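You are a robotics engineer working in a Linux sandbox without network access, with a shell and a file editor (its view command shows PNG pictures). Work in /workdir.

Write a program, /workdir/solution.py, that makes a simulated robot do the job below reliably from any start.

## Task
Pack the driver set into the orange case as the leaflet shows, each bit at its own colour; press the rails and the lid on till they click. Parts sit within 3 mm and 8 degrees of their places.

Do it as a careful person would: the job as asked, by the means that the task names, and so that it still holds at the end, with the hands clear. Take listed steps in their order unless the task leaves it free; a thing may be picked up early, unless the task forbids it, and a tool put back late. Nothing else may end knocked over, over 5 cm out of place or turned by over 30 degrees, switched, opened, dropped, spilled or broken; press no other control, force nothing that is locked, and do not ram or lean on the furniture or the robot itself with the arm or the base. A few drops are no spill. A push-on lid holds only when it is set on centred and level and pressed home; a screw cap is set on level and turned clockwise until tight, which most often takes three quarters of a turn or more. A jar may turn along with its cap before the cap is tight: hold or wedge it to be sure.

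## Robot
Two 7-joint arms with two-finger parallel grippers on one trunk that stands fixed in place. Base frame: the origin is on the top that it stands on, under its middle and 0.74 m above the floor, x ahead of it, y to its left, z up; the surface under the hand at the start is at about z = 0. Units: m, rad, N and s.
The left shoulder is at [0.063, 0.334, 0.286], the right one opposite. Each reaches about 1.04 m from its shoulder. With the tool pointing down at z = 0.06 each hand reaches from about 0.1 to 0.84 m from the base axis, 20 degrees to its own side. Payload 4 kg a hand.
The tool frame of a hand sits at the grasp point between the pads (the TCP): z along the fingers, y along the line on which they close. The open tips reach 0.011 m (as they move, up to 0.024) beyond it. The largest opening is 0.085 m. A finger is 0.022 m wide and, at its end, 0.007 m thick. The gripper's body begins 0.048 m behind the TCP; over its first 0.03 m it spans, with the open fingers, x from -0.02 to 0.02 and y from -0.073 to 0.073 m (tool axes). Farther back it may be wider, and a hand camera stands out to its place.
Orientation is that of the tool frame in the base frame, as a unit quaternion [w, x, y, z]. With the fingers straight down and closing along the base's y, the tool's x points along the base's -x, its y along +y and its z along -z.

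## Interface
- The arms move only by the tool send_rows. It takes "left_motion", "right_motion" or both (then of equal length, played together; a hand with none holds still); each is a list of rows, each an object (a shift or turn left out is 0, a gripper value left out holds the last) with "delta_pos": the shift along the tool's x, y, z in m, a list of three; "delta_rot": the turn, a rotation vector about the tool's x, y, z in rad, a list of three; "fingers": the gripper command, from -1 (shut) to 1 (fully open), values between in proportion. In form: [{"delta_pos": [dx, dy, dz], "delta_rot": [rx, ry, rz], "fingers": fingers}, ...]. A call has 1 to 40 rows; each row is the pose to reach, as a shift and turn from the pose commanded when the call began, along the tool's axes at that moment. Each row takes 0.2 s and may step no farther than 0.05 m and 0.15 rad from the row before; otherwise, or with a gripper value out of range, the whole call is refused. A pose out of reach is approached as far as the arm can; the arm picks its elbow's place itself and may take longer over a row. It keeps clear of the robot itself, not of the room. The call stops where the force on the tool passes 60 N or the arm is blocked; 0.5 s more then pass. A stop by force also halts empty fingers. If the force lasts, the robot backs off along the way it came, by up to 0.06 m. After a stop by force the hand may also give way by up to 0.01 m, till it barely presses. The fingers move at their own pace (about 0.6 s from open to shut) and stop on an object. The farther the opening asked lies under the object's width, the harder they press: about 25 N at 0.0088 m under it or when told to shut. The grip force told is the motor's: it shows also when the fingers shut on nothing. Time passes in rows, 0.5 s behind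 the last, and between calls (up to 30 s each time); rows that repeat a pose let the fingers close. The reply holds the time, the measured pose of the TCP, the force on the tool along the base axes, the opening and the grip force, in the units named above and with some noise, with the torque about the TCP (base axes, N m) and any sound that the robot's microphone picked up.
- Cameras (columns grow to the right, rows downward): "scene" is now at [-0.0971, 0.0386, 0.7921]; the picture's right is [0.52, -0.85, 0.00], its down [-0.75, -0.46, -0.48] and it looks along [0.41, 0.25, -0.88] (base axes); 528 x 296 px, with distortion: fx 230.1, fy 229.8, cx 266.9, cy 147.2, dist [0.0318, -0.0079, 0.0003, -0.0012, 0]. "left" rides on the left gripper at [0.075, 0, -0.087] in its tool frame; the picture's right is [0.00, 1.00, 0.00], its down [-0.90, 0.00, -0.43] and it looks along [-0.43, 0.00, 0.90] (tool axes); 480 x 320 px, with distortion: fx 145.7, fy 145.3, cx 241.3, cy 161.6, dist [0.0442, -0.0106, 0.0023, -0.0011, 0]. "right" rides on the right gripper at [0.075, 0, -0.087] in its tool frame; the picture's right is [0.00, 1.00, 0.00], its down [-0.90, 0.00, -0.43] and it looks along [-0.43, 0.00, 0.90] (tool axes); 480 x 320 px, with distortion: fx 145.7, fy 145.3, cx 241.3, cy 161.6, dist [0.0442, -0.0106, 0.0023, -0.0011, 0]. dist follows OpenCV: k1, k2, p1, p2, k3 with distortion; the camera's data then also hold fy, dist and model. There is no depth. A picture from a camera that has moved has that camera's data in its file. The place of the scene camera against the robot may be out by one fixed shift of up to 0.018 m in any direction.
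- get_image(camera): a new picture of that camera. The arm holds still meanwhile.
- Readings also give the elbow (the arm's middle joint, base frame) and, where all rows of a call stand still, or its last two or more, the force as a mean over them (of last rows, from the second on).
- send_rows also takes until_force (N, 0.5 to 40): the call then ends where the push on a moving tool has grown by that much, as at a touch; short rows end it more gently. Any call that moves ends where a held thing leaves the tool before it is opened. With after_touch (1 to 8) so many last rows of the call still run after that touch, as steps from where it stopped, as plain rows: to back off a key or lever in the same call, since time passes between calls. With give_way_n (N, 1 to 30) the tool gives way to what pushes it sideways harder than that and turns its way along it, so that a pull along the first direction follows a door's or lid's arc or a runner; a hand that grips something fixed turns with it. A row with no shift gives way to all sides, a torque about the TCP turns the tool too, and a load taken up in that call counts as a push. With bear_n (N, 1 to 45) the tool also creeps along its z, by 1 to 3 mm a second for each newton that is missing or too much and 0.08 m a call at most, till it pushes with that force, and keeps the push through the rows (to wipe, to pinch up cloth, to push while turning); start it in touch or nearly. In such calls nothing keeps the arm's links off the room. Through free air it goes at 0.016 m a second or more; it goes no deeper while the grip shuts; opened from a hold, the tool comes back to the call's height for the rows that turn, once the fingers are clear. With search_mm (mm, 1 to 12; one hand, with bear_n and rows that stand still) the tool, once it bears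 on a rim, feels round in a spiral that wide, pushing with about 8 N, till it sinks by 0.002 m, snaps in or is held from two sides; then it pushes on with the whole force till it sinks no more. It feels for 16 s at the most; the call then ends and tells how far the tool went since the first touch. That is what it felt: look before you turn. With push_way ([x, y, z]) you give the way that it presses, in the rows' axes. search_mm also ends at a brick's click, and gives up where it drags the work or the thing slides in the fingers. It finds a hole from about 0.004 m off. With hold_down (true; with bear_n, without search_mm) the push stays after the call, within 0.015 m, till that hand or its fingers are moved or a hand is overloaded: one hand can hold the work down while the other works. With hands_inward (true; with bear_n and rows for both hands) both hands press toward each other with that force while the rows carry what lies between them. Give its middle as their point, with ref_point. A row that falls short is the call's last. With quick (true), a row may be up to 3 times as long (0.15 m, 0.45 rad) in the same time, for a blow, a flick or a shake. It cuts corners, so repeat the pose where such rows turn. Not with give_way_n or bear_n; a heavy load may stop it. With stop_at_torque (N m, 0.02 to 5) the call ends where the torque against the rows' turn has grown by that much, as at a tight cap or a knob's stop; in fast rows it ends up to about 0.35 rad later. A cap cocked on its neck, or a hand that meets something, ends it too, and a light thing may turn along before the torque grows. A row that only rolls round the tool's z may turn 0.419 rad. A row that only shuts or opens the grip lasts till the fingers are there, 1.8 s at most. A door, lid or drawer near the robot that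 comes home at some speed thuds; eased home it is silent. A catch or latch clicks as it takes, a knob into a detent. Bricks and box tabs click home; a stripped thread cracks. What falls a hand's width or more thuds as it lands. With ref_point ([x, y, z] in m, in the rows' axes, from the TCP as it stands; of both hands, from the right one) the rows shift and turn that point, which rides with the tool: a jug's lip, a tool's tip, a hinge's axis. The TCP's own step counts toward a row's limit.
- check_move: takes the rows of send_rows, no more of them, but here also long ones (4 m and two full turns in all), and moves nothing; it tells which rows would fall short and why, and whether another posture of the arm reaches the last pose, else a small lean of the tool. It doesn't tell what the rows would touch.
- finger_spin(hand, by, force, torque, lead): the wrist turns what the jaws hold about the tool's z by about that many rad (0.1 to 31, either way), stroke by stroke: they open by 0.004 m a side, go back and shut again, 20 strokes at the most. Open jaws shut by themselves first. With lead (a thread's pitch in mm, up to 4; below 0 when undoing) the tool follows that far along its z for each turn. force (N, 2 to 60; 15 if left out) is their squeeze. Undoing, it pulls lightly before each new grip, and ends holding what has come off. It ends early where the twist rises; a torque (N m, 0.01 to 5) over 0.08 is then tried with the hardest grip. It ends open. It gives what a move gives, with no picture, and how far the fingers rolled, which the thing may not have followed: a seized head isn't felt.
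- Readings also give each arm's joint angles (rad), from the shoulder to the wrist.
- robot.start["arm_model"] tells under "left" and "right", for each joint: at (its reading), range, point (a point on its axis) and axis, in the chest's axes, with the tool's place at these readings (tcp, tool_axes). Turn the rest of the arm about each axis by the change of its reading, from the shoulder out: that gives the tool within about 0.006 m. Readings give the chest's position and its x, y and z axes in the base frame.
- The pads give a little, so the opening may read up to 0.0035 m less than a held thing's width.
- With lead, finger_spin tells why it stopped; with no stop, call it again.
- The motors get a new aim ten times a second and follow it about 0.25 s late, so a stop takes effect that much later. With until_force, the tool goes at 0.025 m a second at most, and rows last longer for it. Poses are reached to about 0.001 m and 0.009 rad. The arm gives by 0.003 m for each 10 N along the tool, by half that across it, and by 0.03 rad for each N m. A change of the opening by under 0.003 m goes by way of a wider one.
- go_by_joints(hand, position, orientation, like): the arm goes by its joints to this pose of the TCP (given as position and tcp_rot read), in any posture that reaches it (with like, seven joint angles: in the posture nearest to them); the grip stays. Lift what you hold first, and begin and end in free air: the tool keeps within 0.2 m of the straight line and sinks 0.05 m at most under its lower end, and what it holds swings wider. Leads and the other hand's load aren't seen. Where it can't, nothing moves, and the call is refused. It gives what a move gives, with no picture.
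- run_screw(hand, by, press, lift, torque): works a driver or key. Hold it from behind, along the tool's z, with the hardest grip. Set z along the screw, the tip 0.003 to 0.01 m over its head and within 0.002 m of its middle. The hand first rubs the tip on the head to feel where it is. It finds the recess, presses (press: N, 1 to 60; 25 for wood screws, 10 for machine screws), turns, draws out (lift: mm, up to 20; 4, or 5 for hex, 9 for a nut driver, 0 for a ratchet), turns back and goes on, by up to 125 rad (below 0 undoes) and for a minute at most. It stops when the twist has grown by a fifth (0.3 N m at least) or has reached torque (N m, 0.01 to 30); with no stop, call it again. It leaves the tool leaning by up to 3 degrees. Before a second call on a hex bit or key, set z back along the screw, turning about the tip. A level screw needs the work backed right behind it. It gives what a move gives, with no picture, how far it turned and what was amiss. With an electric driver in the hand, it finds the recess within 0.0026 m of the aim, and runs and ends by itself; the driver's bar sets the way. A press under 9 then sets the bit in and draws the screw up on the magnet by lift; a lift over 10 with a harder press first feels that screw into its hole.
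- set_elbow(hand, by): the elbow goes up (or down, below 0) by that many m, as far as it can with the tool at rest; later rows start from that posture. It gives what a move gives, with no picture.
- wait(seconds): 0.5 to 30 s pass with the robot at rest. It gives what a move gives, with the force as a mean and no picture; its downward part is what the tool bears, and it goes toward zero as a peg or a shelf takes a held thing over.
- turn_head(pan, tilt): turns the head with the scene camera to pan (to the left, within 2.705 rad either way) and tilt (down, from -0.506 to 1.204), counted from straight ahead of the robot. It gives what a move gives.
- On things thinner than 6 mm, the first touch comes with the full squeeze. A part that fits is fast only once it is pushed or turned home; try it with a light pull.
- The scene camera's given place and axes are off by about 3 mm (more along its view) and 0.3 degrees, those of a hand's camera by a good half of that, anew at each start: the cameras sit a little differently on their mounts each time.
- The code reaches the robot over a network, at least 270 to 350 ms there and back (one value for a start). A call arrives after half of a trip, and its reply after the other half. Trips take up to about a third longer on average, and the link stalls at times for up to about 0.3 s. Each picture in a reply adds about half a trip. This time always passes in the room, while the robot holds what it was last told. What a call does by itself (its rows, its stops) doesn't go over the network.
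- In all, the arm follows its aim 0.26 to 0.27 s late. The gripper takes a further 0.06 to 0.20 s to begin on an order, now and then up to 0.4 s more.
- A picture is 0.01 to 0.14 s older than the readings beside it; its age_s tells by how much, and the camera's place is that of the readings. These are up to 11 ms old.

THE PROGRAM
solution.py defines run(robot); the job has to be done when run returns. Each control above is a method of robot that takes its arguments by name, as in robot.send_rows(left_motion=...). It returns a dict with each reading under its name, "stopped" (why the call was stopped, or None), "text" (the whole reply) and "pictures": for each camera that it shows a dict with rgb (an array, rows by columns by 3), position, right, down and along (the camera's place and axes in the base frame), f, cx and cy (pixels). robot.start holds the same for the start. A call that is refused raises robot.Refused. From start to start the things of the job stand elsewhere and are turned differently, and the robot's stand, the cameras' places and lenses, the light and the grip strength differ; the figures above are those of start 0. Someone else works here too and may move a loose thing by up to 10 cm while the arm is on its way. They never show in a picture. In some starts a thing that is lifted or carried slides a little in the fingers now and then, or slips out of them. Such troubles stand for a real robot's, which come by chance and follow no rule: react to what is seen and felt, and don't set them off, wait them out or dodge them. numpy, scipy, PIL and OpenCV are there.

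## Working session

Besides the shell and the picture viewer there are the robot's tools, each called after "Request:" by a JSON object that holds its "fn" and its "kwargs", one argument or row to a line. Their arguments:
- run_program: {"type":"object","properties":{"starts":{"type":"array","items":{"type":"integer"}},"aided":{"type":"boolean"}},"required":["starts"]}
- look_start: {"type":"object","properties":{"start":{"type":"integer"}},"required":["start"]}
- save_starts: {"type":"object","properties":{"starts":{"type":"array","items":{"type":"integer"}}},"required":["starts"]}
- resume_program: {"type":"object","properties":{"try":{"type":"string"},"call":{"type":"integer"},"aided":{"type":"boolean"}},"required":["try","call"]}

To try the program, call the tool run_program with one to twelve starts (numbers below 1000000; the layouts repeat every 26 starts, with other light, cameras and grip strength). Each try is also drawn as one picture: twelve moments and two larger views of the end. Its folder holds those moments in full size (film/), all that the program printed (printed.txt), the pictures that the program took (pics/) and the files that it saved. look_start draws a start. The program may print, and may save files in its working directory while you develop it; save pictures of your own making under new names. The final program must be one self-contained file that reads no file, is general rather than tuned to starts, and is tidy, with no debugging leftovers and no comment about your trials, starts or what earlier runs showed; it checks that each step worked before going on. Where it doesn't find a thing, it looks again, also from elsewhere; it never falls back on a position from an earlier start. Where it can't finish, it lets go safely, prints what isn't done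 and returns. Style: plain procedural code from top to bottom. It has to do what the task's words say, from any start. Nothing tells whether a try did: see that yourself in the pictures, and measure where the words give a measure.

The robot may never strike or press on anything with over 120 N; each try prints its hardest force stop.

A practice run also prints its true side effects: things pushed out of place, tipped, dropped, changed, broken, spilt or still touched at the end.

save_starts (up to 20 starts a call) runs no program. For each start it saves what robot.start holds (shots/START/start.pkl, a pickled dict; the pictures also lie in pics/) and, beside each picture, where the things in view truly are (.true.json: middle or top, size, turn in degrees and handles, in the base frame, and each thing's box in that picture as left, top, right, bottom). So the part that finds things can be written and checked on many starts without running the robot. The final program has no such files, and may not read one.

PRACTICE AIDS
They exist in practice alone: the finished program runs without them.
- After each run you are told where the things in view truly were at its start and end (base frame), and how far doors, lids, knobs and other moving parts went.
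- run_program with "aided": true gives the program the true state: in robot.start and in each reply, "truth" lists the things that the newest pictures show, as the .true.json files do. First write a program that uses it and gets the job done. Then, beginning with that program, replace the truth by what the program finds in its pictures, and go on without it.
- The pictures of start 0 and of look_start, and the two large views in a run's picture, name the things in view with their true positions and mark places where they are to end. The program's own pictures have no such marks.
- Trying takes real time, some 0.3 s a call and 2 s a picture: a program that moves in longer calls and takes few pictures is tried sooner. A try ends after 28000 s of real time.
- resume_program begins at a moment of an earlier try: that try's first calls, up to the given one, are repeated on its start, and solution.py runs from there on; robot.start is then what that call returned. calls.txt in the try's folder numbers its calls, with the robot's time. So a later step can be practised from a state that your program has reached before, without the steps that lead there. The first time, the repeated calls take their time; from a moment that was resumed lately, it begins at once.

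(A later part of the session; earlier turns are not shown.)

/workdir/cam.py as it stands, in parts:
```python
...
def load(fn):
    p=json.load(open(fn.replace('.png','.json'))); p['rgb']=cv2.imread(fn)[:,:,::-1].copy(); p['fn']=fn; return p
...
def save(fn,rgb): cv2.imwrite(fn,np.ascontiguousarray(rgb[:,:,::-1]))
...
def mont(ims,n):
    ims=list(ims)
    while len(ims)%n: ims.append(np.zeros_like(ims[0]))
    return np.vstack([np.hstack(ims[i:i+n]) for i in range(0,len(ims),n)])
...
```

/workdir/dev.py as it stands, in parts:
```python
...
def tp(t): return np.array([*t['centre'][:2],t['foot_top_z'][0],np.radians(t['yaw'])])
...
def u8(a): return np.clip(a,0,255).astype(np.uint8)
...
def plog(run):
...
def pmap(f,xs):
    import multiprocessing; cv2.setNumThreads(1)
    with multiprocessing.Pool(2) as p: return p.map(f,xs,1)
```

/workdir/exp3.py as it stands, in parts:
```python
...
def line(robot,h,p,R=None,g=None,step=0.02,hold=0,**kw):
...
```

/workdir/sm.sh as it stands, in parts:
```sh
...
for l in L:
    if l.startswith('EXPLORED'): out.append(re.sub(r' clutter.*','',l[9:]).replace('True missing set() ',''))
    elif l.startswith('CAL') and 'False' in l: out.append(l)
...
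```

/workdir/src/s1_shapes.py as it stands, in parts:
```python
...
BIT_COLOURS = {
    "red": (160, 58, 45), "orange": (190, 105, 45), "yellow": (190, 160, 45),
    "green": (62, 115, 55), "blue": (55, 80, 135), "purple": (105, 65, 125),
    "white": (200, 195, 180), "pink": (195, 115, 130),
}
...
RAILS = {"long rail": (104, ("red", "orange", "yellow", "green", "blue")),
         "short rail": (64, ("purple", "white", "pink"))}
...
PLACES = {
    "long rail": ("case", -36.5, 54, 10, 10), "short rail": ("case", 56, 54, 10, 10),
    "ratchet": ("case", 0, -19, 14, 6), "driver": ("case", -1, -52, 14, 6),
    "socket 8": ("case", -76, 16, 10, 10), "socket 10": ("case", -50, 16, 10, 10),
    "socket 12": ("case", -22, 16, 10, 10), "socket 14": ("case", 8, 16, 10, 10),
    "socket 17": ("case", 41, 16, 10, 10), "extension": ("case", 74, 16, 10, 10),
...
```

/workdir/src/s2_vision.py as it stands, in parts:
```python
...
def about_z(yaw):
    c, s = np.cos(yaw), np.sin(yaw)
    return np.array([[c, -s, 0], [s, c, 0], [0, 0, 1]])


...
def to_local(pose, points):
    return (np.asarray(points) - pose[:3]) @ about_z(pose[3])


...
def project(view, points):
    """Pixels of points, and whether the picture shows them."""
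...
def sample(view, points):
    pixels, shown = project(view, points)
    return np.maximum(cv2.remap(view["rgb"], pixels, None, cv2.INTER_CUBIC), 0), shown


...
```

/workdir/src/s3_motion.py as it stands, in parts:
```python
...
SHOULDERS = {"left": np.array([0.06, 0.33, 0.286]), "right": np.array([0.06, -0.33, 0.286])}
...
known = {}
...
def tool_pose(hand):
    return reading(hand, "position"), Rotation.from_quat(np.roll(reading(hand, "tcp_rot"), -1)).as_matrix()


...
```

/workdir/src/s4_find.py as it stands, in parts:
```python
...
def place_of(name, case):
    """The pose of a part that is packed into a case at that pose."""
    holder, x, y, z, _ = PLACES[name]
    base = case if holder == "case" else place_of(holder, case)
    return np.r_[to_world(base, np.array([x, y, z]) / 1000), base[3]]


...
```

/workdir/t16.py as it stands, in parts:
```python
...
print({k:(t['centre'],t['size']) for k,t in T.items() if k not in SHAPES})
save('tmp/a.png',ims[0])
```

```bash
cd /workdir && cat > seg.py <<'E'
import sys,re
# seg.py run part [maxlines] [regex]: log of one part
L=open('/workdir/runs/%s/printed.txt'%sys.argv[1]).read().split('\n'); cur=[]
for l in L:
    cur.append(l)
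    if l.startswith(('PACK','EXPLORED')):
        if l.startswith('PACK '+sys.argv[2]+' |') or (sys.argv[2]=='explore' and l[0]=='E'):
            if len(sys.argv)>4: cur=[c for c in cur if re.search(sys.argv[4],c)]
            for c in cur[:int(sys.argv[3]) if len(sys.argv)>3 else 999]:
                c=re.sub(r'stopped in row \d+ \(\w+ hand\): ','',c).replace('insert>feel_into_pocket','F').replace('>glide','').replace(', ',' ').replace('locate>','').replace('look_at>travel','L').replace(' | upright','').replace('0.','.')
                print(re.sub(' +',' ',c)[:200].lstrip('# '))
        cur=[]
E
python seg.py 015_start0 "short rail" 40 "PLAN|^M|pick|lower"; python seg.py 015_start0 "socket 17" 40 "PLAN|^M|pick|insert"; python seg.py 015_start15 "socket 17" 40 "insert";  python seg.py 015_start0 "red" 40 "insert"
```

```text
M inspect | short rail pic 40 score .73 shift .5 err .5 -.3 .0 -.5 tilt 0
PLAN short rail ('left' 'pitch' [-.0 -.0] 'cost' [.0 .0] 'lift' [.04 .06] array([ .5495 -.1063 . 3.4478]) array([.3343 .3246 .0098 1.4691]) 'upright' 'upright')
120 pick>travel l 365.0 [.5498 -.1065 .0751] [-.1 .0 -.5] .0261 
121 pick l 366.3 [.5499 -.1064 .0753] [1.1 -.9 -.1] .0319 
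122 pick pic 41
M pick | short rail pic 41 score .72 shift .8 err -.3 -.1 .0 -.3 tilt 0
123 pick l 37.2 [.5504 -.1065 .0357] [.3 .1 -.3] .0319 
124 pick l 372.3 [.5502 -.1064 .036] [.4 .4 2.4] .0197 
125 pick l 374.1 [.5494 -.1068 .0761] [-.3 .0 -.1] .0197 
M insert>track_case | case pic 42 score .63 shift .4 err .1 .1 -.2 .3 tilt 0
130 F>lower l 391.4 [.3335 .3239 .0557] [.7 .0 1.0] .0197 touch
133 F>lower l 396.8 [.3394 .3227 .056] [.4 -.1 -.3] .0197 touch
136 F>lower l 40.9 [.3336 .3232 .0557] [-.2 -1.8 .3] .0197 touch
139 F>lower l 404.8 [.3349 .3238 .0558] [-.5 .7 .6] .0197 touch
142 F>lower l 408.7 [.334 .3245 .0556] [.4 .2 -.1] .0197 touch
145 F>lower l 412.8 [.3329 .324 .0557] [-.8 -.2 .8] .0197 touch
148 F>lower l 416.9 [.3331 .3223 .0546] [2.0 -1.9 1.2] .0197 touch
151 F>lower l 422.0 [.3334 .3218 .0459] [.6 -.7 -2.6] .0197 heard: snap | touch
M track_case | case pic 43 score .66 shift .3 err .2 .3 -.2 .3 tilt 0
M inspect | socket 17 pic 68 score .65 shift .6 err .8 .4 .0 .0 tilt 0
PLAN socket 17 ('left' 'pitch' [-.0 -.0] 'cost' [.0 .0] 'lift' [.04 .06] array([ .2938 -.1016 . .3063]) array([.3702 .3056 .0098 1.4696]) 'upright' 'upright')
280 pick>travel l 675.3 [.2941 -.1015 .0764] [-.4 .6 -.7] .0262 
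281 pick l 676.5 [.2941 -.1013 .0762] [.0 -.7 .2] .0348 
282 pick pic 69
M pick | socket 17 pic 69 score .71 shift .1 err .9 .4 .0 .0 tilt 0
283 pick l 679.7 [.294 -.1008 .0356] [-.1 -.2 .5] .0348 
284 pick l 68.9 [.2941 -.1008 .0357] [.0 .3 .0] .0232 
285 pick l 682.8 [.2942 -.102 .0755] [.2 -1.8 -.2] .0232 
288 insert pic 70
M insert>track_case | case pic 70 score .58 shift .1 err -.1 .2 -.2 .2 tilt 0
289 insert l 69.2 [.3702 .3057 .1009] [.0 .0 -.5] .0232 
290 F>lower l 696.2 [.37 .3056 .0547] [-1.0 .5 -.9] .0232 touch
291 F l 697.7 [.3696 .3053 .0681] [.0 -.8 -.7] .0232 
292 F l 698.8 [.3776 .3047 .0702] [-.4 -.1 -.1] .0232 
293 F>lower l 701.6 [.377 .3052 .0556] [-.4 -.1 .3] .0232 touch
294 F l 702.7 [.377 .3055 .0597] [.2 -.4 -.5] .0232 
295 F l 703.8 [.3691 .3057 .0615] [.2 .1 -.7] .0232 
296 F>lower l 706.7 [.3699 .3066 .0458] [.8 .1 -.1] .0232 touch
297 insert>let_go l 708.1 [.3698 .3066 .0458] [-.6 -.7 -.1] .0293 heard: pop
298 insert>let_go l 71.2 [.3693 .306 .1066] [.3 .3 .1] .0293 
M track_case | case pic 71 score .59 shift .3 err -.4 .1 -.2 .4 tilt 0
227 insert pic 68
M insert>track_case | case pic 68 score .60 shift .0 err -.2 -.3 -.0 -.5 tilt 0
228 insert r 585.6 [.3413 .193 .1006] [-.4 -.4 -.2] .0231 
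229 F>lower r 592.5 [.3409 .1933 .0456] [.2 1.2 1.3] .0231 touch
230 insert>let_go r 594.3 [.3409 .1932 .0454] [.4 .3 -.2] .0292 heard: pop
231 insert>let_go r 596.5 [.3403 .193 .1062] [-.4 -.4 -.2] .0292 
351 insert pic 90
M insert>track_case | case pic 90 score .49 shift .5 err -.1 .4 -.2 .5 tilt 0
352 insert l 784.8 [.3207 .192 .093] [-.9 -.6 -.3] .0118 
353 F>lower l 789.7 [.321 .192 .0578] [.7 .0 .0] .0118 touch
354 insert>press_home l 792.0 [.3208 .1918 .0577] [.4 .9 8.0] .0118 
355 insert>press_home l 794.3 [.321 .1918 .0576] [-.2 1.5 11.0] .0118 
356 insert>press_home l 796.5 [.3209 .1918 .0576] [-1.5 2.4 16.4] .0118 
357 insert>let_go l 798.3 [.3209 .1919 .0577] [-.5 1.1 .6] .0177 
358 insert>let_go l 80.1 [.3205 .1913 .0925] [-.1 .3 .1] .0177 
```

```bash
cd /workdir && export OMP_NUM_THREADS=1; for s in 0 10 15; do grep -E "heard" runs/015_start$s/printed.txt | awk '{print $2,$3,$(NF-2),$(NF-1),$NF}' | tr '\n' ';'; echo; grep -E "^PACK (purple|white|pink|blue)" runs/015_start$s/printed.txt | awk '{print $2,$(NF-4),$NF}' | tr '\n' ';'; echo; done; cat > t19.py <<'E'
from dev import *
for s in (0,10,15):
    L=pickle.load(open(f'runs/015_start{s}/out.pkl','rb'))
    print(s,max(max(p['state']['readings'][h+'_grip_force'] for h in SHOULDERS) for p in L),[(p['call'],*[p['truth'][n]['foot_top_z'][0] for n in RAILS if n in p['truth']]) for p in L if 'socket 14' in p['state']['packed'] and 'short rail' in p['truth']][:14])
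for d in sorted(glob.glob('runs/015*')):
    L=pickle.load(open(d+'/out.pkl','rb')); print(d[9:],max(max(p['state']['readings'][h+'_grip_force'] for h in SHOULDERS) for p in L),end='; ')
E
python t19.py
```

```text
114 insert>feel_into_pocket>lower>glide (left hand): touch;151 insert>feel_into_pocket>lower>glide (left hand): touch;297 insert>let_go>glide 0.0293 heard: pop;445 insert>feel_into_pocket>lower>glide (left hand): touch;501 insert>press_home>glide 0.0161 heard: snap;
blue 1 432;purple 2 448;white 2 469;pink 2 484;
120 insert>feel_into_pocket>lower>glide (left hand): touch;142 insert>feel_into_pocket>lower>glide (right hand): touch;282 insert>let_go>glide 0.0292 heard: pop;466 insert>feel_into_pocket>lower>glide (right hand): touch;535 insert>press_home>glide 0.0159 heard: snap;
blue 1 453;purple 2 469;white 2 485;pink 2 518;
99 insert>feel_into_pocket>lower>glide (right hand): touch;115 insert>feel_into_pocket>lower>glide (right hand): touch;230 insert>let_go>glide 0.0292 heard: pop;370 insert>press_home>glide 0.012 heard: snap;423 insert>press_home>glide 0.0162 heard: snap;
blue 1 356;purple 2 373;white 2 388;pink 2 403;
0 25.2 [(277, 0.01, 0.01), (279, 0.01, 0.01), (282, 0.01, 0.01), (288, 0.01, 0.01), (299, 0.01, 0.01), (316, 0.01, 0.01), (321, 0.01, 0.01), (351, 0.01, 0.01), (359, 0.01, 0.01), (370, 0.01, 0.01), (378, 0.01, 0.01), (388, 0.01, 0.01), (396, 0.01, 0.01), (406, 0.01, 0.01)]
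10 38.3 [(268, 0.01, 0.01), (279, 0.01, 0.01), (284, 0.01, 0.01), (286, 0.01, 0.01), (289, 0.01, 0.01), (291, 0.01, 0.01), (294, 0.01, 0.01), (296, 0.01, 0.01), (300, 0.01, 0.01), (302, 0.01, 0.01), (306, 0.01, 0.01), (317, 0.01), (322, 0.01, 0.01), (327, 0.01, 0.01)]
15 44.3 [(215, 0.01, 0.01), (227, 0.01, 0.01), (232, 0.01, 0.011), (234, 0.01, 0.011), (242, 0.01, 0.011), (265, 0.01, 0.011), (267, 0.011), (275, 0.01, 0.011), (283, 0.01, 0.011), (289, 0.011), (294, 0.01, 0.011), (302, 0.01, 0.011), (312, 0.01, 0.011), (320, 0.01, 0.011)]
start0 25.2; start10 38.3; start14 31.3; start15 44.3; start16 41.0; start17 25.3; start19 41.3; start2 43.3; start28 27.1; start3 42.4; start8 34.4; start9 24.2; 
```

```bash
cd /workdir && export OMP_NUM_THREADS=1; cat > t20.py <<'E'
from dev import *
import collections
fin=collections.defaultdict(list); pk=collections.defaultdict(list)
for d in sorted(sum([glob.glob('runs/%s*'%a) for a in sys.argv[1:]],[])):
    L=pickle.load(open(d+'/out.pkl','rb')); txt=open(d+'/printed.txt').read()
    calls={int(m[1]):(m[2],np.array(eval(m[3]))) for m in re.finditer(r'# (\d+) (\S+) [lr] \S+ (\[.*?\])',txt)}
    for n in PLACES:
        e=[to_local(place_of(n,q['state']['poses']['case']),tp(p['truth'][n])[:3]) for p,q in zip(L,L[1:]) if n in p['state']['packed'] and n in p['truth'] and p['stack']=='']
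        if e: fin[n].append(np.median(e,0)*1000)
    for p,q in zip(L,L[1:]):
        n=p['state']['held']
        if p['stack'].endswith('insert') and n in q['state']['packed']:
            t=[calls[c][1] for c in range(p['call'],q['call']) if c in calls and 'lower' in calls[c][0]]
            c=q['state']['poses']['case']; ax=p['state']['aims'][p['hand']][1]; sg='+' if -ax[:,0]@about_z(c[3])[:,0]>0 else '-'
            f=lambda x:'%.1f,%.1f'%tuple(to_local(place_of(n,c),x)[:2]*1000)
            if abs(ax[2,0])<0.01: pk[n].append(sg+'('+f(t[0])+('>>'+f(t[-1])+' h%.0f'%((t[0][2]-t[-1][2])*1000) if len(t)>1 else '')+')')
for n in PLACES:
    if fin[n]: print(n,'final',np.median(fin[n],0)[:2],np.std(fin[n],0)[:2],' '.join(pk[n]).replace('0.','.'))
E
python t20.py 014 015
```

```text
long rail final [0.3  0.28] [0.4  0.33] +(.2,.1) +(-.0,.1>>.7,.2 h9) +(-.1,.2>>.6,-.6 h6) +(-.5,.2) +(-.2,-.1) +(.3,.2>>.6,.4 h9) +(-.1,.4) +(-.7,-.1>>-.2,.1 h8) +(.0,.2) -(.7,.3>>1.4,.7 h8)
short rail final [-0.17  0.19] [0.34 0.25] +(-.7,.2) +(-.3,.4>>-2.4,.2 h10) +(.2,-.0) +(-.3,.0) +(.2,-.2) +(.1,.3) +(-1.4,.2) -(.6,.3>>1.8,-.3 h9) -(-.1,-.1) +(.6,-.0) -(1.2,.3>>2.3,.2 h9)
ratchet final [-0.03  0.1 ] [1.39 0.81] -(-.8,-.1) +(-1.4,.2) +(-.0,.2) +(-.4,.3) +(.5,-.2) +(.0,.2) -(-1.5,-.1) -(-.7,-.0) +(-.7,-.1>>-2.6,-.7 h4) +(.4,.1) +(-.3,.3) -(-.1,.1>>2.0,-.8 h3)
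driver final [-1.02  0.62] [0.38 0.33] -(-13.2,.3) +(-11.8,.1) -(-11.9,-.0) +(-11.0,.1) +(-12.2,-.3) +(-11.7,.1) +(-12.5,-.1) +(-12.0,-.2) +(-12.6,-.3) +(-1.8,-.4)
socket 8 final [0.17 0.02] [0.35 0.64] -(.6,-.2) +(.4,-.3>>-.4,.9 h9) -(-.2,-.0) +(-.1,-.0) +(-.7,-.1) -(.1,.5) +(.6,-.4>>-.6,.7 h10) +(-.9,-.1) +(-1.1,.0) +(-.0,-.1>>-1.5,.0 h10) +(-.5,-.4>>-1.4,-.4 h10) -(-.7,.3>>-1.4,.3 h3) -(-.1,-.2)
socket 10 final [-0.03  0.33] [0.51 0.38] -(.2,.1) +(-.2,.0>>-.8,.3 h9) -(-.1,-.5) +(-.5,.3) +(-.8,-.0) -(-.2,.0) +(.3,-.5>>-1.5,.3 h10) +(-.7,-.0) +(-.4,-.1) +(-.2,-.1) -(-.4,-.7>>-.5,.7 h10) -(.1,-.4)
socket 12 final [-0.06  0.27] [0.47 0.42] -(-.9,.4) -(.0,-.2) -(-.5,-.0) +(.1,.4) -(-.2,-.2) +(-.0,-.2) +(.1,-.2) +(.6,.3) +(-1.0,.7) +(-1.1,.1>>-.2,-.6 h9) -(.2,.4) -(-.1,-.2)
socket 14 final [0.14 0.31] [0.52 0.4 ] -(.1,-.3) +(.5,.6) -(.1,-.3) -(.5,-.1) +(-.4,-.2) +(-.2,.2) +(-.4,.2) +(-.8,-.1) +(.1,-.1) +(-.5,.5) -(-1.4,.9) -(-.2,.4)
socket 17 final [0.23 0.23] [0.43 0.34] -(.6,-.1>>.7,-.1 h8) +(-.0,.1>>1.0,.3 h9) -(-.2,-.1) -(.3,-.1) +(.2,.2) +(.2,.3) +(-.3,.2) +(.5,-.3) +(.1,-.2) +(-.0,.3) -(.8,.4) -(-.2,.1)
extension final [-0.23  0.18] [0.46 0.42] -(.6,.2>>.8,-.3 h3) +(-.3,-.3) +(-.2,-.0) +(-.2,.7) +(.9,-.2) -(1.2,-.3) +(-.4,.2>>-.2,.1 h0) -(.9,.4>>1.1,-.2 h9) -(.6,-.1>>1.5,.2 h10) -(-.6,-.2>>.3,-.6 h10)
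red final [0.27 0.25] [0.53 0.34] -(-.4,-.2) -(-.4,-.2) +(-.4,.6) -(.2,.0) +(-.3,-.0) +(-.0,-.2) -(.3,.3) +(-1.0,.3) -(-.3,-.2>>-.2,-.1 h11) -(.5,.0) -(1.2,.7>>2.4,.8 h7) -(.2,.6>>-.1,.4 h4)
orange final [0.14 0.27] [0.49 0.45] -(-.6,.4) -(.7,-.1) +(.4,.1) +(.4,.6) -(.8,-.3) +(-.3,.2) +(-1.5,.3) -(-.2,-.1) +(.6,-.2) -(-.0,.5) -(.8,-.4) -(.2,.8) -(.7,.4)
yellow final [ 0.26 -0.07] [0.44 0.34] -(.8,-.2) +(-.2,.4) +(.2,.0>>.5,.5 h11) +(.3,-.1) -(-.2,.1) +(.7,.3) +(.9,.8) -(.1,.0) +(1.1,-.5) -(-.7,.2>>1.1,-.5 h12) -(.1,.2>>.6,-.5 h11) -(1.0,.6>>.8,.7 h9) -(.2,.1)
green final [0.3  0.01] [0.59 0.37] -(.7,-.2) +(-.8,.1) +(.3,-.1>>-.2,1.1 h11) +(1.1,.4) -(.2,.1) +(.5,-.0) +(-.3,.2) -(.3,-.2) +(-.2,.4) -(-.4,.4) -(-.5,-.0) -(.2,.3>>.2,.5 h10) -(.4,-.1)
blue final [0.42 0.06] [0.43 0.37] -(.6,.3) +(.2,.2) +(-.2,.5>>.3,-.0 h11) +(.7,.3) -(.3,.3) +(.2,.0) +(-.3,.2) -(1.0,-.3) +(-.1,-.2) -(-.6,.5) -(-.7,-.1) -(.4,.6) -(.1,.5)
purple final [0.44 0.  ] [0.58 0.36] -(.8,-.1) +(.3,-.0) +(.5,.4) +(.7,.2) -(-1.1,.2) +(.1,.4) +(-.3,-.1) -(.6,.3) +(-.7,.4>>-.3,.1 h11) -(-.5,.1) -(.4,.3) -(-.0,.8) -(.1,.1)
white final [0.37 0.27] [0.58 0.55] -(.1,-.3) +(.1,.1>>.1,-.1 h10) +(.8,.4) +(-.2,.1) -(.0,-.1) +(.7,-.2) +(.6,.2) -(.0,.3) +(.2,.3) -(.7,.1) -(.7,-.0) -(.2,1.3) -(-.2,.3)
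pink final [0.56 0.36] [0.57 0.36] -(-.0,.1) +(-.6,-.3) +(-.3,.2>>.9,1.0 h12) +(.4,.3) -(.5,.5) +(-.1,.3) +(.2,.1) -(1.0,.1) +(.3,.5) -(-.6,.3) -(-.3,-.3) -(-.7,.7) -(.6,.3>>1.2,-.0 h11)
```

```bash
cd /workdir && export OMP_NUM_THREADS=1; cat > t21.py <<'E'
from dev import *
import collections
def one(d):
    V=plog(d[5:]); rot=[]; out=[]; close=collections.defaultdict(list)
    txt=open(d+'/printed.txt').read()
    for v in V:
        if v['camera']=='scene': continue
        known.clear(); known.update(v['state']); h=v['camera']; p,R=tool_pose(h); n=known['held']
        if v['stack'] in('insert','pick'): rot.append(Rotation.from_matrix(known['aims'][h][1].T@R).as_rotvec()*1000)
        if v['stack']=='insert' and n in v['truth'] and abs(R[2,0])<0.05:
            e=((np.array(v['truth'][n]['centre'])-p)@R-known['load'][:,:3].mean(0))*1000
            out.append((n,h,e,v['truth'][n]['tilt']))
    return d[9:],np.array(rot),out
R=pmap(one,sorted(sum([glob.glob('runs/%s*'%a) for a in sys.argv[1:]],[])))
for d,rot,out in R:
    print(d,'rot',rot.mean(0).round(1),rot.std(0).round(1),' '.join('%s%s%.1f%s%s'%(h[0],'' if n not in('driver','ratchet','extension') else n[0].upper(),e[0],'/z%.0f'%e[2] if e[2]>1.6 else '','/t%d'%t if t>1 else '') for n,h,e,t in out).replace('0.','.'))
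E
python t21.py 014 015
```

```text
start1 rot [-0.4 -0.3 -1. ] [2.4 2.2 2.4] r.5 rR.5 rD-.9 r-.5 r.3 r.8 l-.2 l-.1 lE.6 l.3 l-.0 l-.7 l.1 l.6 l1.0 l.4 l.9
start0 rot [-0.3 -0.1 -0.1] [2.2 2.5 2.8] l.3 l-1.6 lR-.4 lD.2 l.0 l.2 l-.4 l.3 l-.4 l-.8 l.5 l.5 l.3 l.5 l.4 l.3
start10 rot [ 0.4 -0.3  0.3] [2.4 2.2 2.6] l.6 r.2 rR-.9 rD-1.9 r-.0 r.2 r.4 r-.5 r.2 rE-.2 r-.7 r-.5 r.1 r.2 r1.1 r1.2 r.6
start14 rot [-0.  -0.4  0.6] [2.1 2.3 2.4] r.3 r-.4 rR-.7 rD.2 r.5 r-.0 l-.8 l-.2 l1.2 lE-.5 l-.6 l-.3 l-.3 l-.3 l-.0 l1.0 l.7 l.4
start15 rot [ 0.5 -0.6 -0.5] [2.2 2.5 2.5] r.7 r.2 rR-.1 rD.6 r-.2 r-.7 r.6 r-.3 r-.0 r.1 r.6 r.8 r1.0 r.6 r.1 r1.2 r.2
start16 rot [ 0.4 -0.5  0.3] [2.4 2.5 2.6] l.1 l-.4 rR-1.0 l-.5 l-.5 l.6 r-.1 rE.1 l.1 l.1 l.4 l.2 l.6 l.7 l-.4 l-.1
start17 rot [-0.2 -0.3  0.5] [2.3 2.2 2.8] r-.2 r-.3 rR.5 r.2 r.0 r.5 r-.6 r.1 rE-.7 r-.7 r-1.3 r-.0 r-.3 r.6 r-.1 r.3 r-.5
start19 rot [ 0.1 -0.2 -0.3] [2.2 2.5 2.8] r.3 r.1 rR.8 rD1.0 r-.2 r-.3 r.3 r-.1 r.3 lE.0 l.6 l.5 l-.2 l.7 l1.0 l1.0 l.4 l.1
start2 rot [ 0.7 -0.1 -0.5] [1.9 2.5 2.7] r.4 rR.0 rD.7 r-.4 r.4 r-.2 r.2 r-.2 rE.3/z11 r.4 r-.3 r-.1 r.6 r-.2 r.9 r.1 r1.0
start28 rot [-0.3 -0.2 -0.6] [2.5 2.7 2.6] rR-.8 rD1.1 r-.1 r.1 r-.1 r-.0 r-.1 l-.4 l.3 l.0 l.6 l-.1 l.6 l.1 l.1
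start3 rot [ 0.2 -0.  -0. ] [2.  2.5 2.3] r.7 r.2 rR-.1 rD.5 r.3 l.5 l-.2 l-.0 r-.1 rE-.1 r.1 r.4 r-.3 r.9 r.3 r.2 r.5 r.8
start8 rot [-0.6 -0.4 -0.1] [1.9 2.3 2.6] l-.0 r-1.2 rD.3 l.9 l.5 l.5 l-.3 l-.0 lE.2 l-.1 l1.0 l-.6 l.2 l1.1 l.5 l-.3 l.6
start9 rot [-1.1 -0.2 -0.5] [2.  2.1 2.3] l-.1 lR1.9/z3/t4 l.5 l-.1 l-.5 l.3 rE-.9 l-.2 l1.1 l.2 l.7 l.7 l-.1 l1.1 l.8
```

```bash
cd /workdir && for s in 2 10 16 17 28; do echo == $s; grep -E "^#|slipped" runs/015_start$s/printed.txt | grep -B4 "slipped" | grep -v "pic " | sed 's/stopped.*hand): //; s/\[[^]]*\] \(0\.[0-9]*\) /\1 /; s/, / /g' | cut -c1-150; done; python seg.py 015_start10 red 60 "^M|PLAN"; python seg.py 015_start10 driver 24 "^M|PLAN|pick>glide"; python seg.py 015_start9 ratchet 60 "^M|PLAN|pick>glide|lower"
```

```text
== 2
# 420 pick>glide l 1001.2 [0.398 0.4703 0.0972] 0.0158 
# 421 pick>glide l 1002.8 [0.3988 0.4706 0.1374] 0.0158 
# 422 carry>travel l 1004.3 [0.3988 0.4707 0.1778] 0.0003 
# 423 carry>travel l 1005.2 [0.3986 0.4706 0.1773] 0.0003 the held thing left the tool
The lid has slipped out of the fingers.
== 10
# 333 pick>glide r 755.9 [0.4686 -0.0329 0.0455] 0.0246 
# 334 pick>glide r 757.3 [0.4686 -0.0329 0.0456] 0.012 
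# 335 pick>glide r 760.1 [0.4686 -0.0327 0.1252] 0.0 the held thing left the tool
The red has slipped out of the fingers.
== 16
# 249 pick>glide r 705.8 [0.2118 0.1455 0.036] 0.0198 
# 250 pick>glide r 707.6 [0.2118 0.1454 0.0762] 0.0198 
# 251 carry>travel r 709.1 [0.2117 0.1456 0.1168] 0.0 
# 252 carry>travel r 710.1 [0.2121 0.1451 0.1162] 0.0 the held thing left the tool
The socket 14 has slipped out of the fingers.
== 17
# 161 pick>glide r 446.4 [0.3223 -0.0697 0.0309] 0.0366 
# 162 pick>glide r 447.9 [0.3223 -0.0696 0.0312] 0.0255 
# 163 pick>glide r 450.5 [0.3216 -0.0699 0.1108] 0.0255 
# 164 carry>travel r 453.6 [0.2943 0.1504 0.1047] 0.0 the held thing left the tool
The driver has slipped out of the fingers.
== 28
# 106 pick>glide r 347.6 [0.6631 -0.1931 0.0365] 0.0319 
# 107 pick>glide r 348.9 [0.6632 -0.1933 0.0374] 0.0218 
# 108 pick>glide r 350.6 [0.6631 -0.1935 0.0762] 0.0217 
# 109 carry>travel r 352.9 [0.5769 -0.2683 0.071] 0.0 the held thing left the tool
The short rail has slipped out of the fingers.
--
# 254 pick>glide r 647.5 [0.332 0.0108 0.0359] 0.0323 
# 255 pick>glide r 649.0 [0.332 0.0106 0.0358] 0.0201 
# 256 pick>glide r 650.9 [0.3323 0.0111 0.0767] 0.0 
The socket 14 has slipped out of the fingers.
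--
# 300 pick>glide r 732.2 [0.1419 -0.0303 0.0361] 0.0253 
# 301 pick>glide r 733.5 [0.1419 -0.0304 0.0362] 0.0126 
# 302 pick>glide r 735.7 [0.1415 -0.0299 0.0974] 0.0004 
The extension has slipped out of the fingers.
M inspect | red pic 96 score .67 shift .8 err -.0 .4 .0 .0 tilt 0
PLAN red ('right' 'pitch' [-.0 -.0] 'cost' [.27 .0] 'lift' [.08 .04] array([ .469 -.0326 .008 1.525 ]) array([.3629 .1344 .02 2.8192]) 'upright' 'upright')
M pick | red pic 97 score .49 shift 2.3 err -.1 2.7 .0 .0 tilt 0
M inspect | red pic 98 score .67 shift .9 err .2 1.0 -8.0 .0 tilt 0
PLAN red None
PLAN red None
M inspect | driver pic 50 score .64 shift .5 err -1.0 -.5 .0 -.5 tilt 0
PLAN driver ('right' 'pitch' [-.0 -.0] 'cost' [.1 .0] 'lift' [.04 .06] array([.055 .1895 . 3.1681]) array([.3246 .2589 .014 2.8167]) 'upright' 'upright')
M inspect | driver pic 51 score .63 shift .1 err -.9 -.5 .0 -.5 tilt 0
PLAN driver ('right' 'pitch' [-.0 -.0] 'cost' [.09 .0] 'lift' [.04 .06] array([.0551 .1895 . 3.1675]) array([.3246 .2589 .014 2.8167]) 'upright' 'upright')
M inspect | driver pic 52 score .64 shift .1 err -.8 -.4 .0 -.6 tilt 0
PLAN driver ('right' 'pitch' [-.0 -.0] 'cost' [1.1 .0] 'lift' [.04 .06] array([.0552 .1896 . 3.1662]) array([.3246 .2589 .014 2.8167]) 'upright' 'upright')
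M inspect | driver pic 53 score .65 shift .1 err -.8 -.4 .0 -.6 tilt 0
PLAN driver ('right' 'pitch' [-.0 -.0] 'cost' [1.1 .0] 'lift' [.04 .06] array([.0552 .1896 . 3.1664]) array([.3246 .2589 .014 2.8167]) 'upright' 'upright')
M inspect | driver pic 54 score .63 shift .0 err -.9 -.3 .0 -.6 tilt 0
PLAN driver ('right' 'pitch' [-.0 -.0] 'cost' [2.1 .0] 'lift' [.04 .06] array([.0551 .1897 . 3.1665]) array([.3246 .2589 .014 2.8167]) 'upright' 'upright')
M inspect | driver pic 55 score .64 shift .1 err -.9 -.3 .0 -.5 tilt 0
PLAN driver ('right' 'pitch' [-.0 -.0] 'cost' [2.11 .0] 'lift' [.04 .06] array([.0551 .1897 . 3.1674]) array([.3246 .2589 .014 2.8167]) 'upright' 'upright')
M inspect | driver pic 56 score .63 shift .1 err -.9 -.3 .0 -.6 tilt 0
PLAN driver None
PLAN driver ('right' 'pitch' [-.0 -.0] 'cost' [.0 .0] 'lift' [.04 .04] array([.0551 .1897 . 3.1664]) array([ .28 -.16 . 3.1416]) 'upright' 'upright')
180 pick r 466.3 [.0999 .1908 .0709] [-.7 .4 -.1] .0368 
M pick | driver pic 57 score .53 shift .1 err -.8 -.4 .0 -1.0 tilt 0
182 pick r 469.4 [.0998 .1914 .0305] [-.1 -.6 .6] .0368 
183 pick r 47.9 [.0999 .1913 .0316] [.0 -.4 .7] .0256 
184 pick r 472.7 [.1006 .1913 .0716] [.2 -.7 -1.0] .0256 
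M inspect | driver pic 58 score .67 shift .8 err -1.6 -.6 .0 .1 tilt 0
PLAN driver ('right' 'pitch' [-.0 -.0] 'cost' [.0 .0] 'lift' [.04 .06] array([ .2794 -.1606 . 3.1436]) array([.3246 .2589 .014 2.8167]) 'upright' 'upright')
193 pick r 502.5 [.2916 -.1607 .0711] [.3 .6 .9] .0368 
M pick | driver pic 59 score .63 shift 1.2 err -.4 -.5 .0 .3 tilt 0
M inspect | ratchet pic 53 score .74 shift 1.6 err .1 .7 .0 -.0 tilt 0
PLAN ratchet None
PLAN ratchet ('right' 'pitch' [-.0 -.0] 'cost' [1.63 .0] 'lift' [.04 .04] array([ .0711 .2427 . -.07 ]) array([ .24 -.12 . 4.7124]) 'leaning right' 'upright')
193 pick r 546.7 [.0703 .2355 .0706] [-.5 -.4 -.5] .0263 
M pick | ratchet pic 54 score .66 shift .3 err -.1 .4 .0 -.4 tilt 0
195 pick r 549.7 [.0705 .2356 .0312] [.3 .8 -.1] .0263 
196 pick r 55.9 [.0704 .2357 .0314] [.6 .3 .7] .0149 
197 pick r 552.6 [.0708 .2353 .0712] [-.2 -.5 -1.2] .0149 
200 set_down>lower r 574.8 [.24 -.1197 .0357] [.3 -.2 .5] .0148 touch
M inspect | ratchet pic 55 score .73 shift 1.7 err -.6 .6 .0 -.3 tilt 0
PLAN ratchet ('left' 'pitch' [-.0 -.0] 'cost' [.0 .0] 'lift' [.04 .04] array([ .2384 -.1194 . 4.7073]) array([.3691 .369 .0132 4.6918]) 'upright' 'upright')
209 pick l 598.9 [.2383 -.1195 .0702] [-.1 1.2 -.1] .0257 
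M pick | ratchet pic 56 score .70 shift 1.7 err -1.0 2.2 .0 -.5 tilt 0
212 pick l 602.5 [.2383 -.1196 .03] [-.5 -.1 .6] .0257 
213 pick l 604.0 [.2383 -.1196 .03] [.1 -.1 .2] .0135 
214 pick l 605.8 [.2382 -.1193 .0699] [.2 .1 -1.4] .0135 
M insert>track_case | case pic 57 score .62 shift .5 err .4 -.8 -.8 .2 tilt 0
220 F>lower l 618.5 [.3695 .3686 .0561] [-.1 1.2 -.7] .0135 touch
223 F>lower l 623.2 [.3743 .368 .0566] [-.4 .0 -1.9] .0135 touch
226 F>lower l 627.4 [.3695 .3683 .0542] [.3 -.4 1.1] .0135 touch
229 F>lower l 631.9 [.371 .3691 .0538] [-1.0 -.4 .1] .0135 touch
232 F>lower l 636.4 [.3693 .37 .0532] [-.5 .3 -.8] .0135 touch
235 F>lower l 64.9 [.3679 .3695 .0539] [.9 -.3 -1.2] .0135 touch
238 F>lower l 645.3 [.3679 .3683 .0535] [.0 .4 -2.1] .0135 touch
241 F>lower l 649.8 [.3685 .3665 .0529] [.2 .1 -1.6] .0135 touch
M track_case | case pic 58 score .64 shift .4 err .3 -.4 -.8 .2 tilt 0
```

```bash
cd /workdir && export OMP_NUM_THREADS=1; cat > t22.py <<'E'
from dev import *
def side(v,c,z0):
    d=np.array(c[:2])-v['eye'][:2]; d/=np.linalg.norm(d); t=np.array([d[1],-d[0]])
    U,Z=np.meshgrid(np.arange(-0.014,0.014,0.00025),np.arange(0.07,-0.012,-0.00025))
    im=u8(sample(v,np.stack([c[0]+U*t[0],c[1]+U*t[1],Z+z0],-1))[0]).copy()
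    for z in range(0,70,10):
        r=int((0.07-z/1000)/0.00025); cv2.line(im,(0,r),(14,r),(0,255,255),1); cv2.putText(im,str(z),(0,r-2),0,0.35,(255,255,255))
    o=v['eye']-c; cv2.putText(im,'el%d'%np.degrees(np.arcsin(o[2]/np.linalg.norm(o))),(70,12),0,0.4,(255,255,255))
    return im
rows=[[],[],[]]
for s in (0,8,14,10):
    V=plog('015_start%d'%s)
    c=[v for v in V if v['stack']=='pick' and 'socket 17' in v['state']['packed'] and 'extension' not in v['state']['packed'] and 'extension' in v['truth']][:3]
    rows[0]+=[side(v,v['truth']['extension']['centre'],0) for v in c]
    if s in(8,14):
      for n in list(BIT_COLOURS)+['extension','socket 8','socket 12','socket 17']:
        c=[]
        for v in V:
            t=v['truth'].get(n)
            if t and v['camera']!='scene' and t['foot_top_z'][0]<0.009:
                o=v['eye']-t['centre']; d=np.linalg.norm(o); px,sh=project(v,np.array(t['centre']))
                if sh and 25<px[1]<150 and 30<px[0]<450 and (n not in BIT_COLOURS or abs(o[0])>abs(o[1])): c.append((np.hypot(*o[:2])/d/(-o@v['axes'][2]),v))
        v=max(c,key=lambda x:x[0])[1]; t=v['truth'][n]; rows[1+(s==14)].append(side(v,t['centre'],t['foot_top_z'][0]))
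save('tmp/a.png',mont(sum(rows,[]),12))
E
python t22.py
```

```text
Traceback (most recent call last):
  File "/workdir/t22.py", line 23, in <module>
    v=max(c,key=lambda x:x[0])[1]; t=v['truth'][n]; rows[1+(s==14)].append(side(v,t['centre'],t['foot_top_z'][0]))
      ~~~^^^^^^^^^^^^^^^^^^^^^
ValueError: max() iterable argument is empty
```

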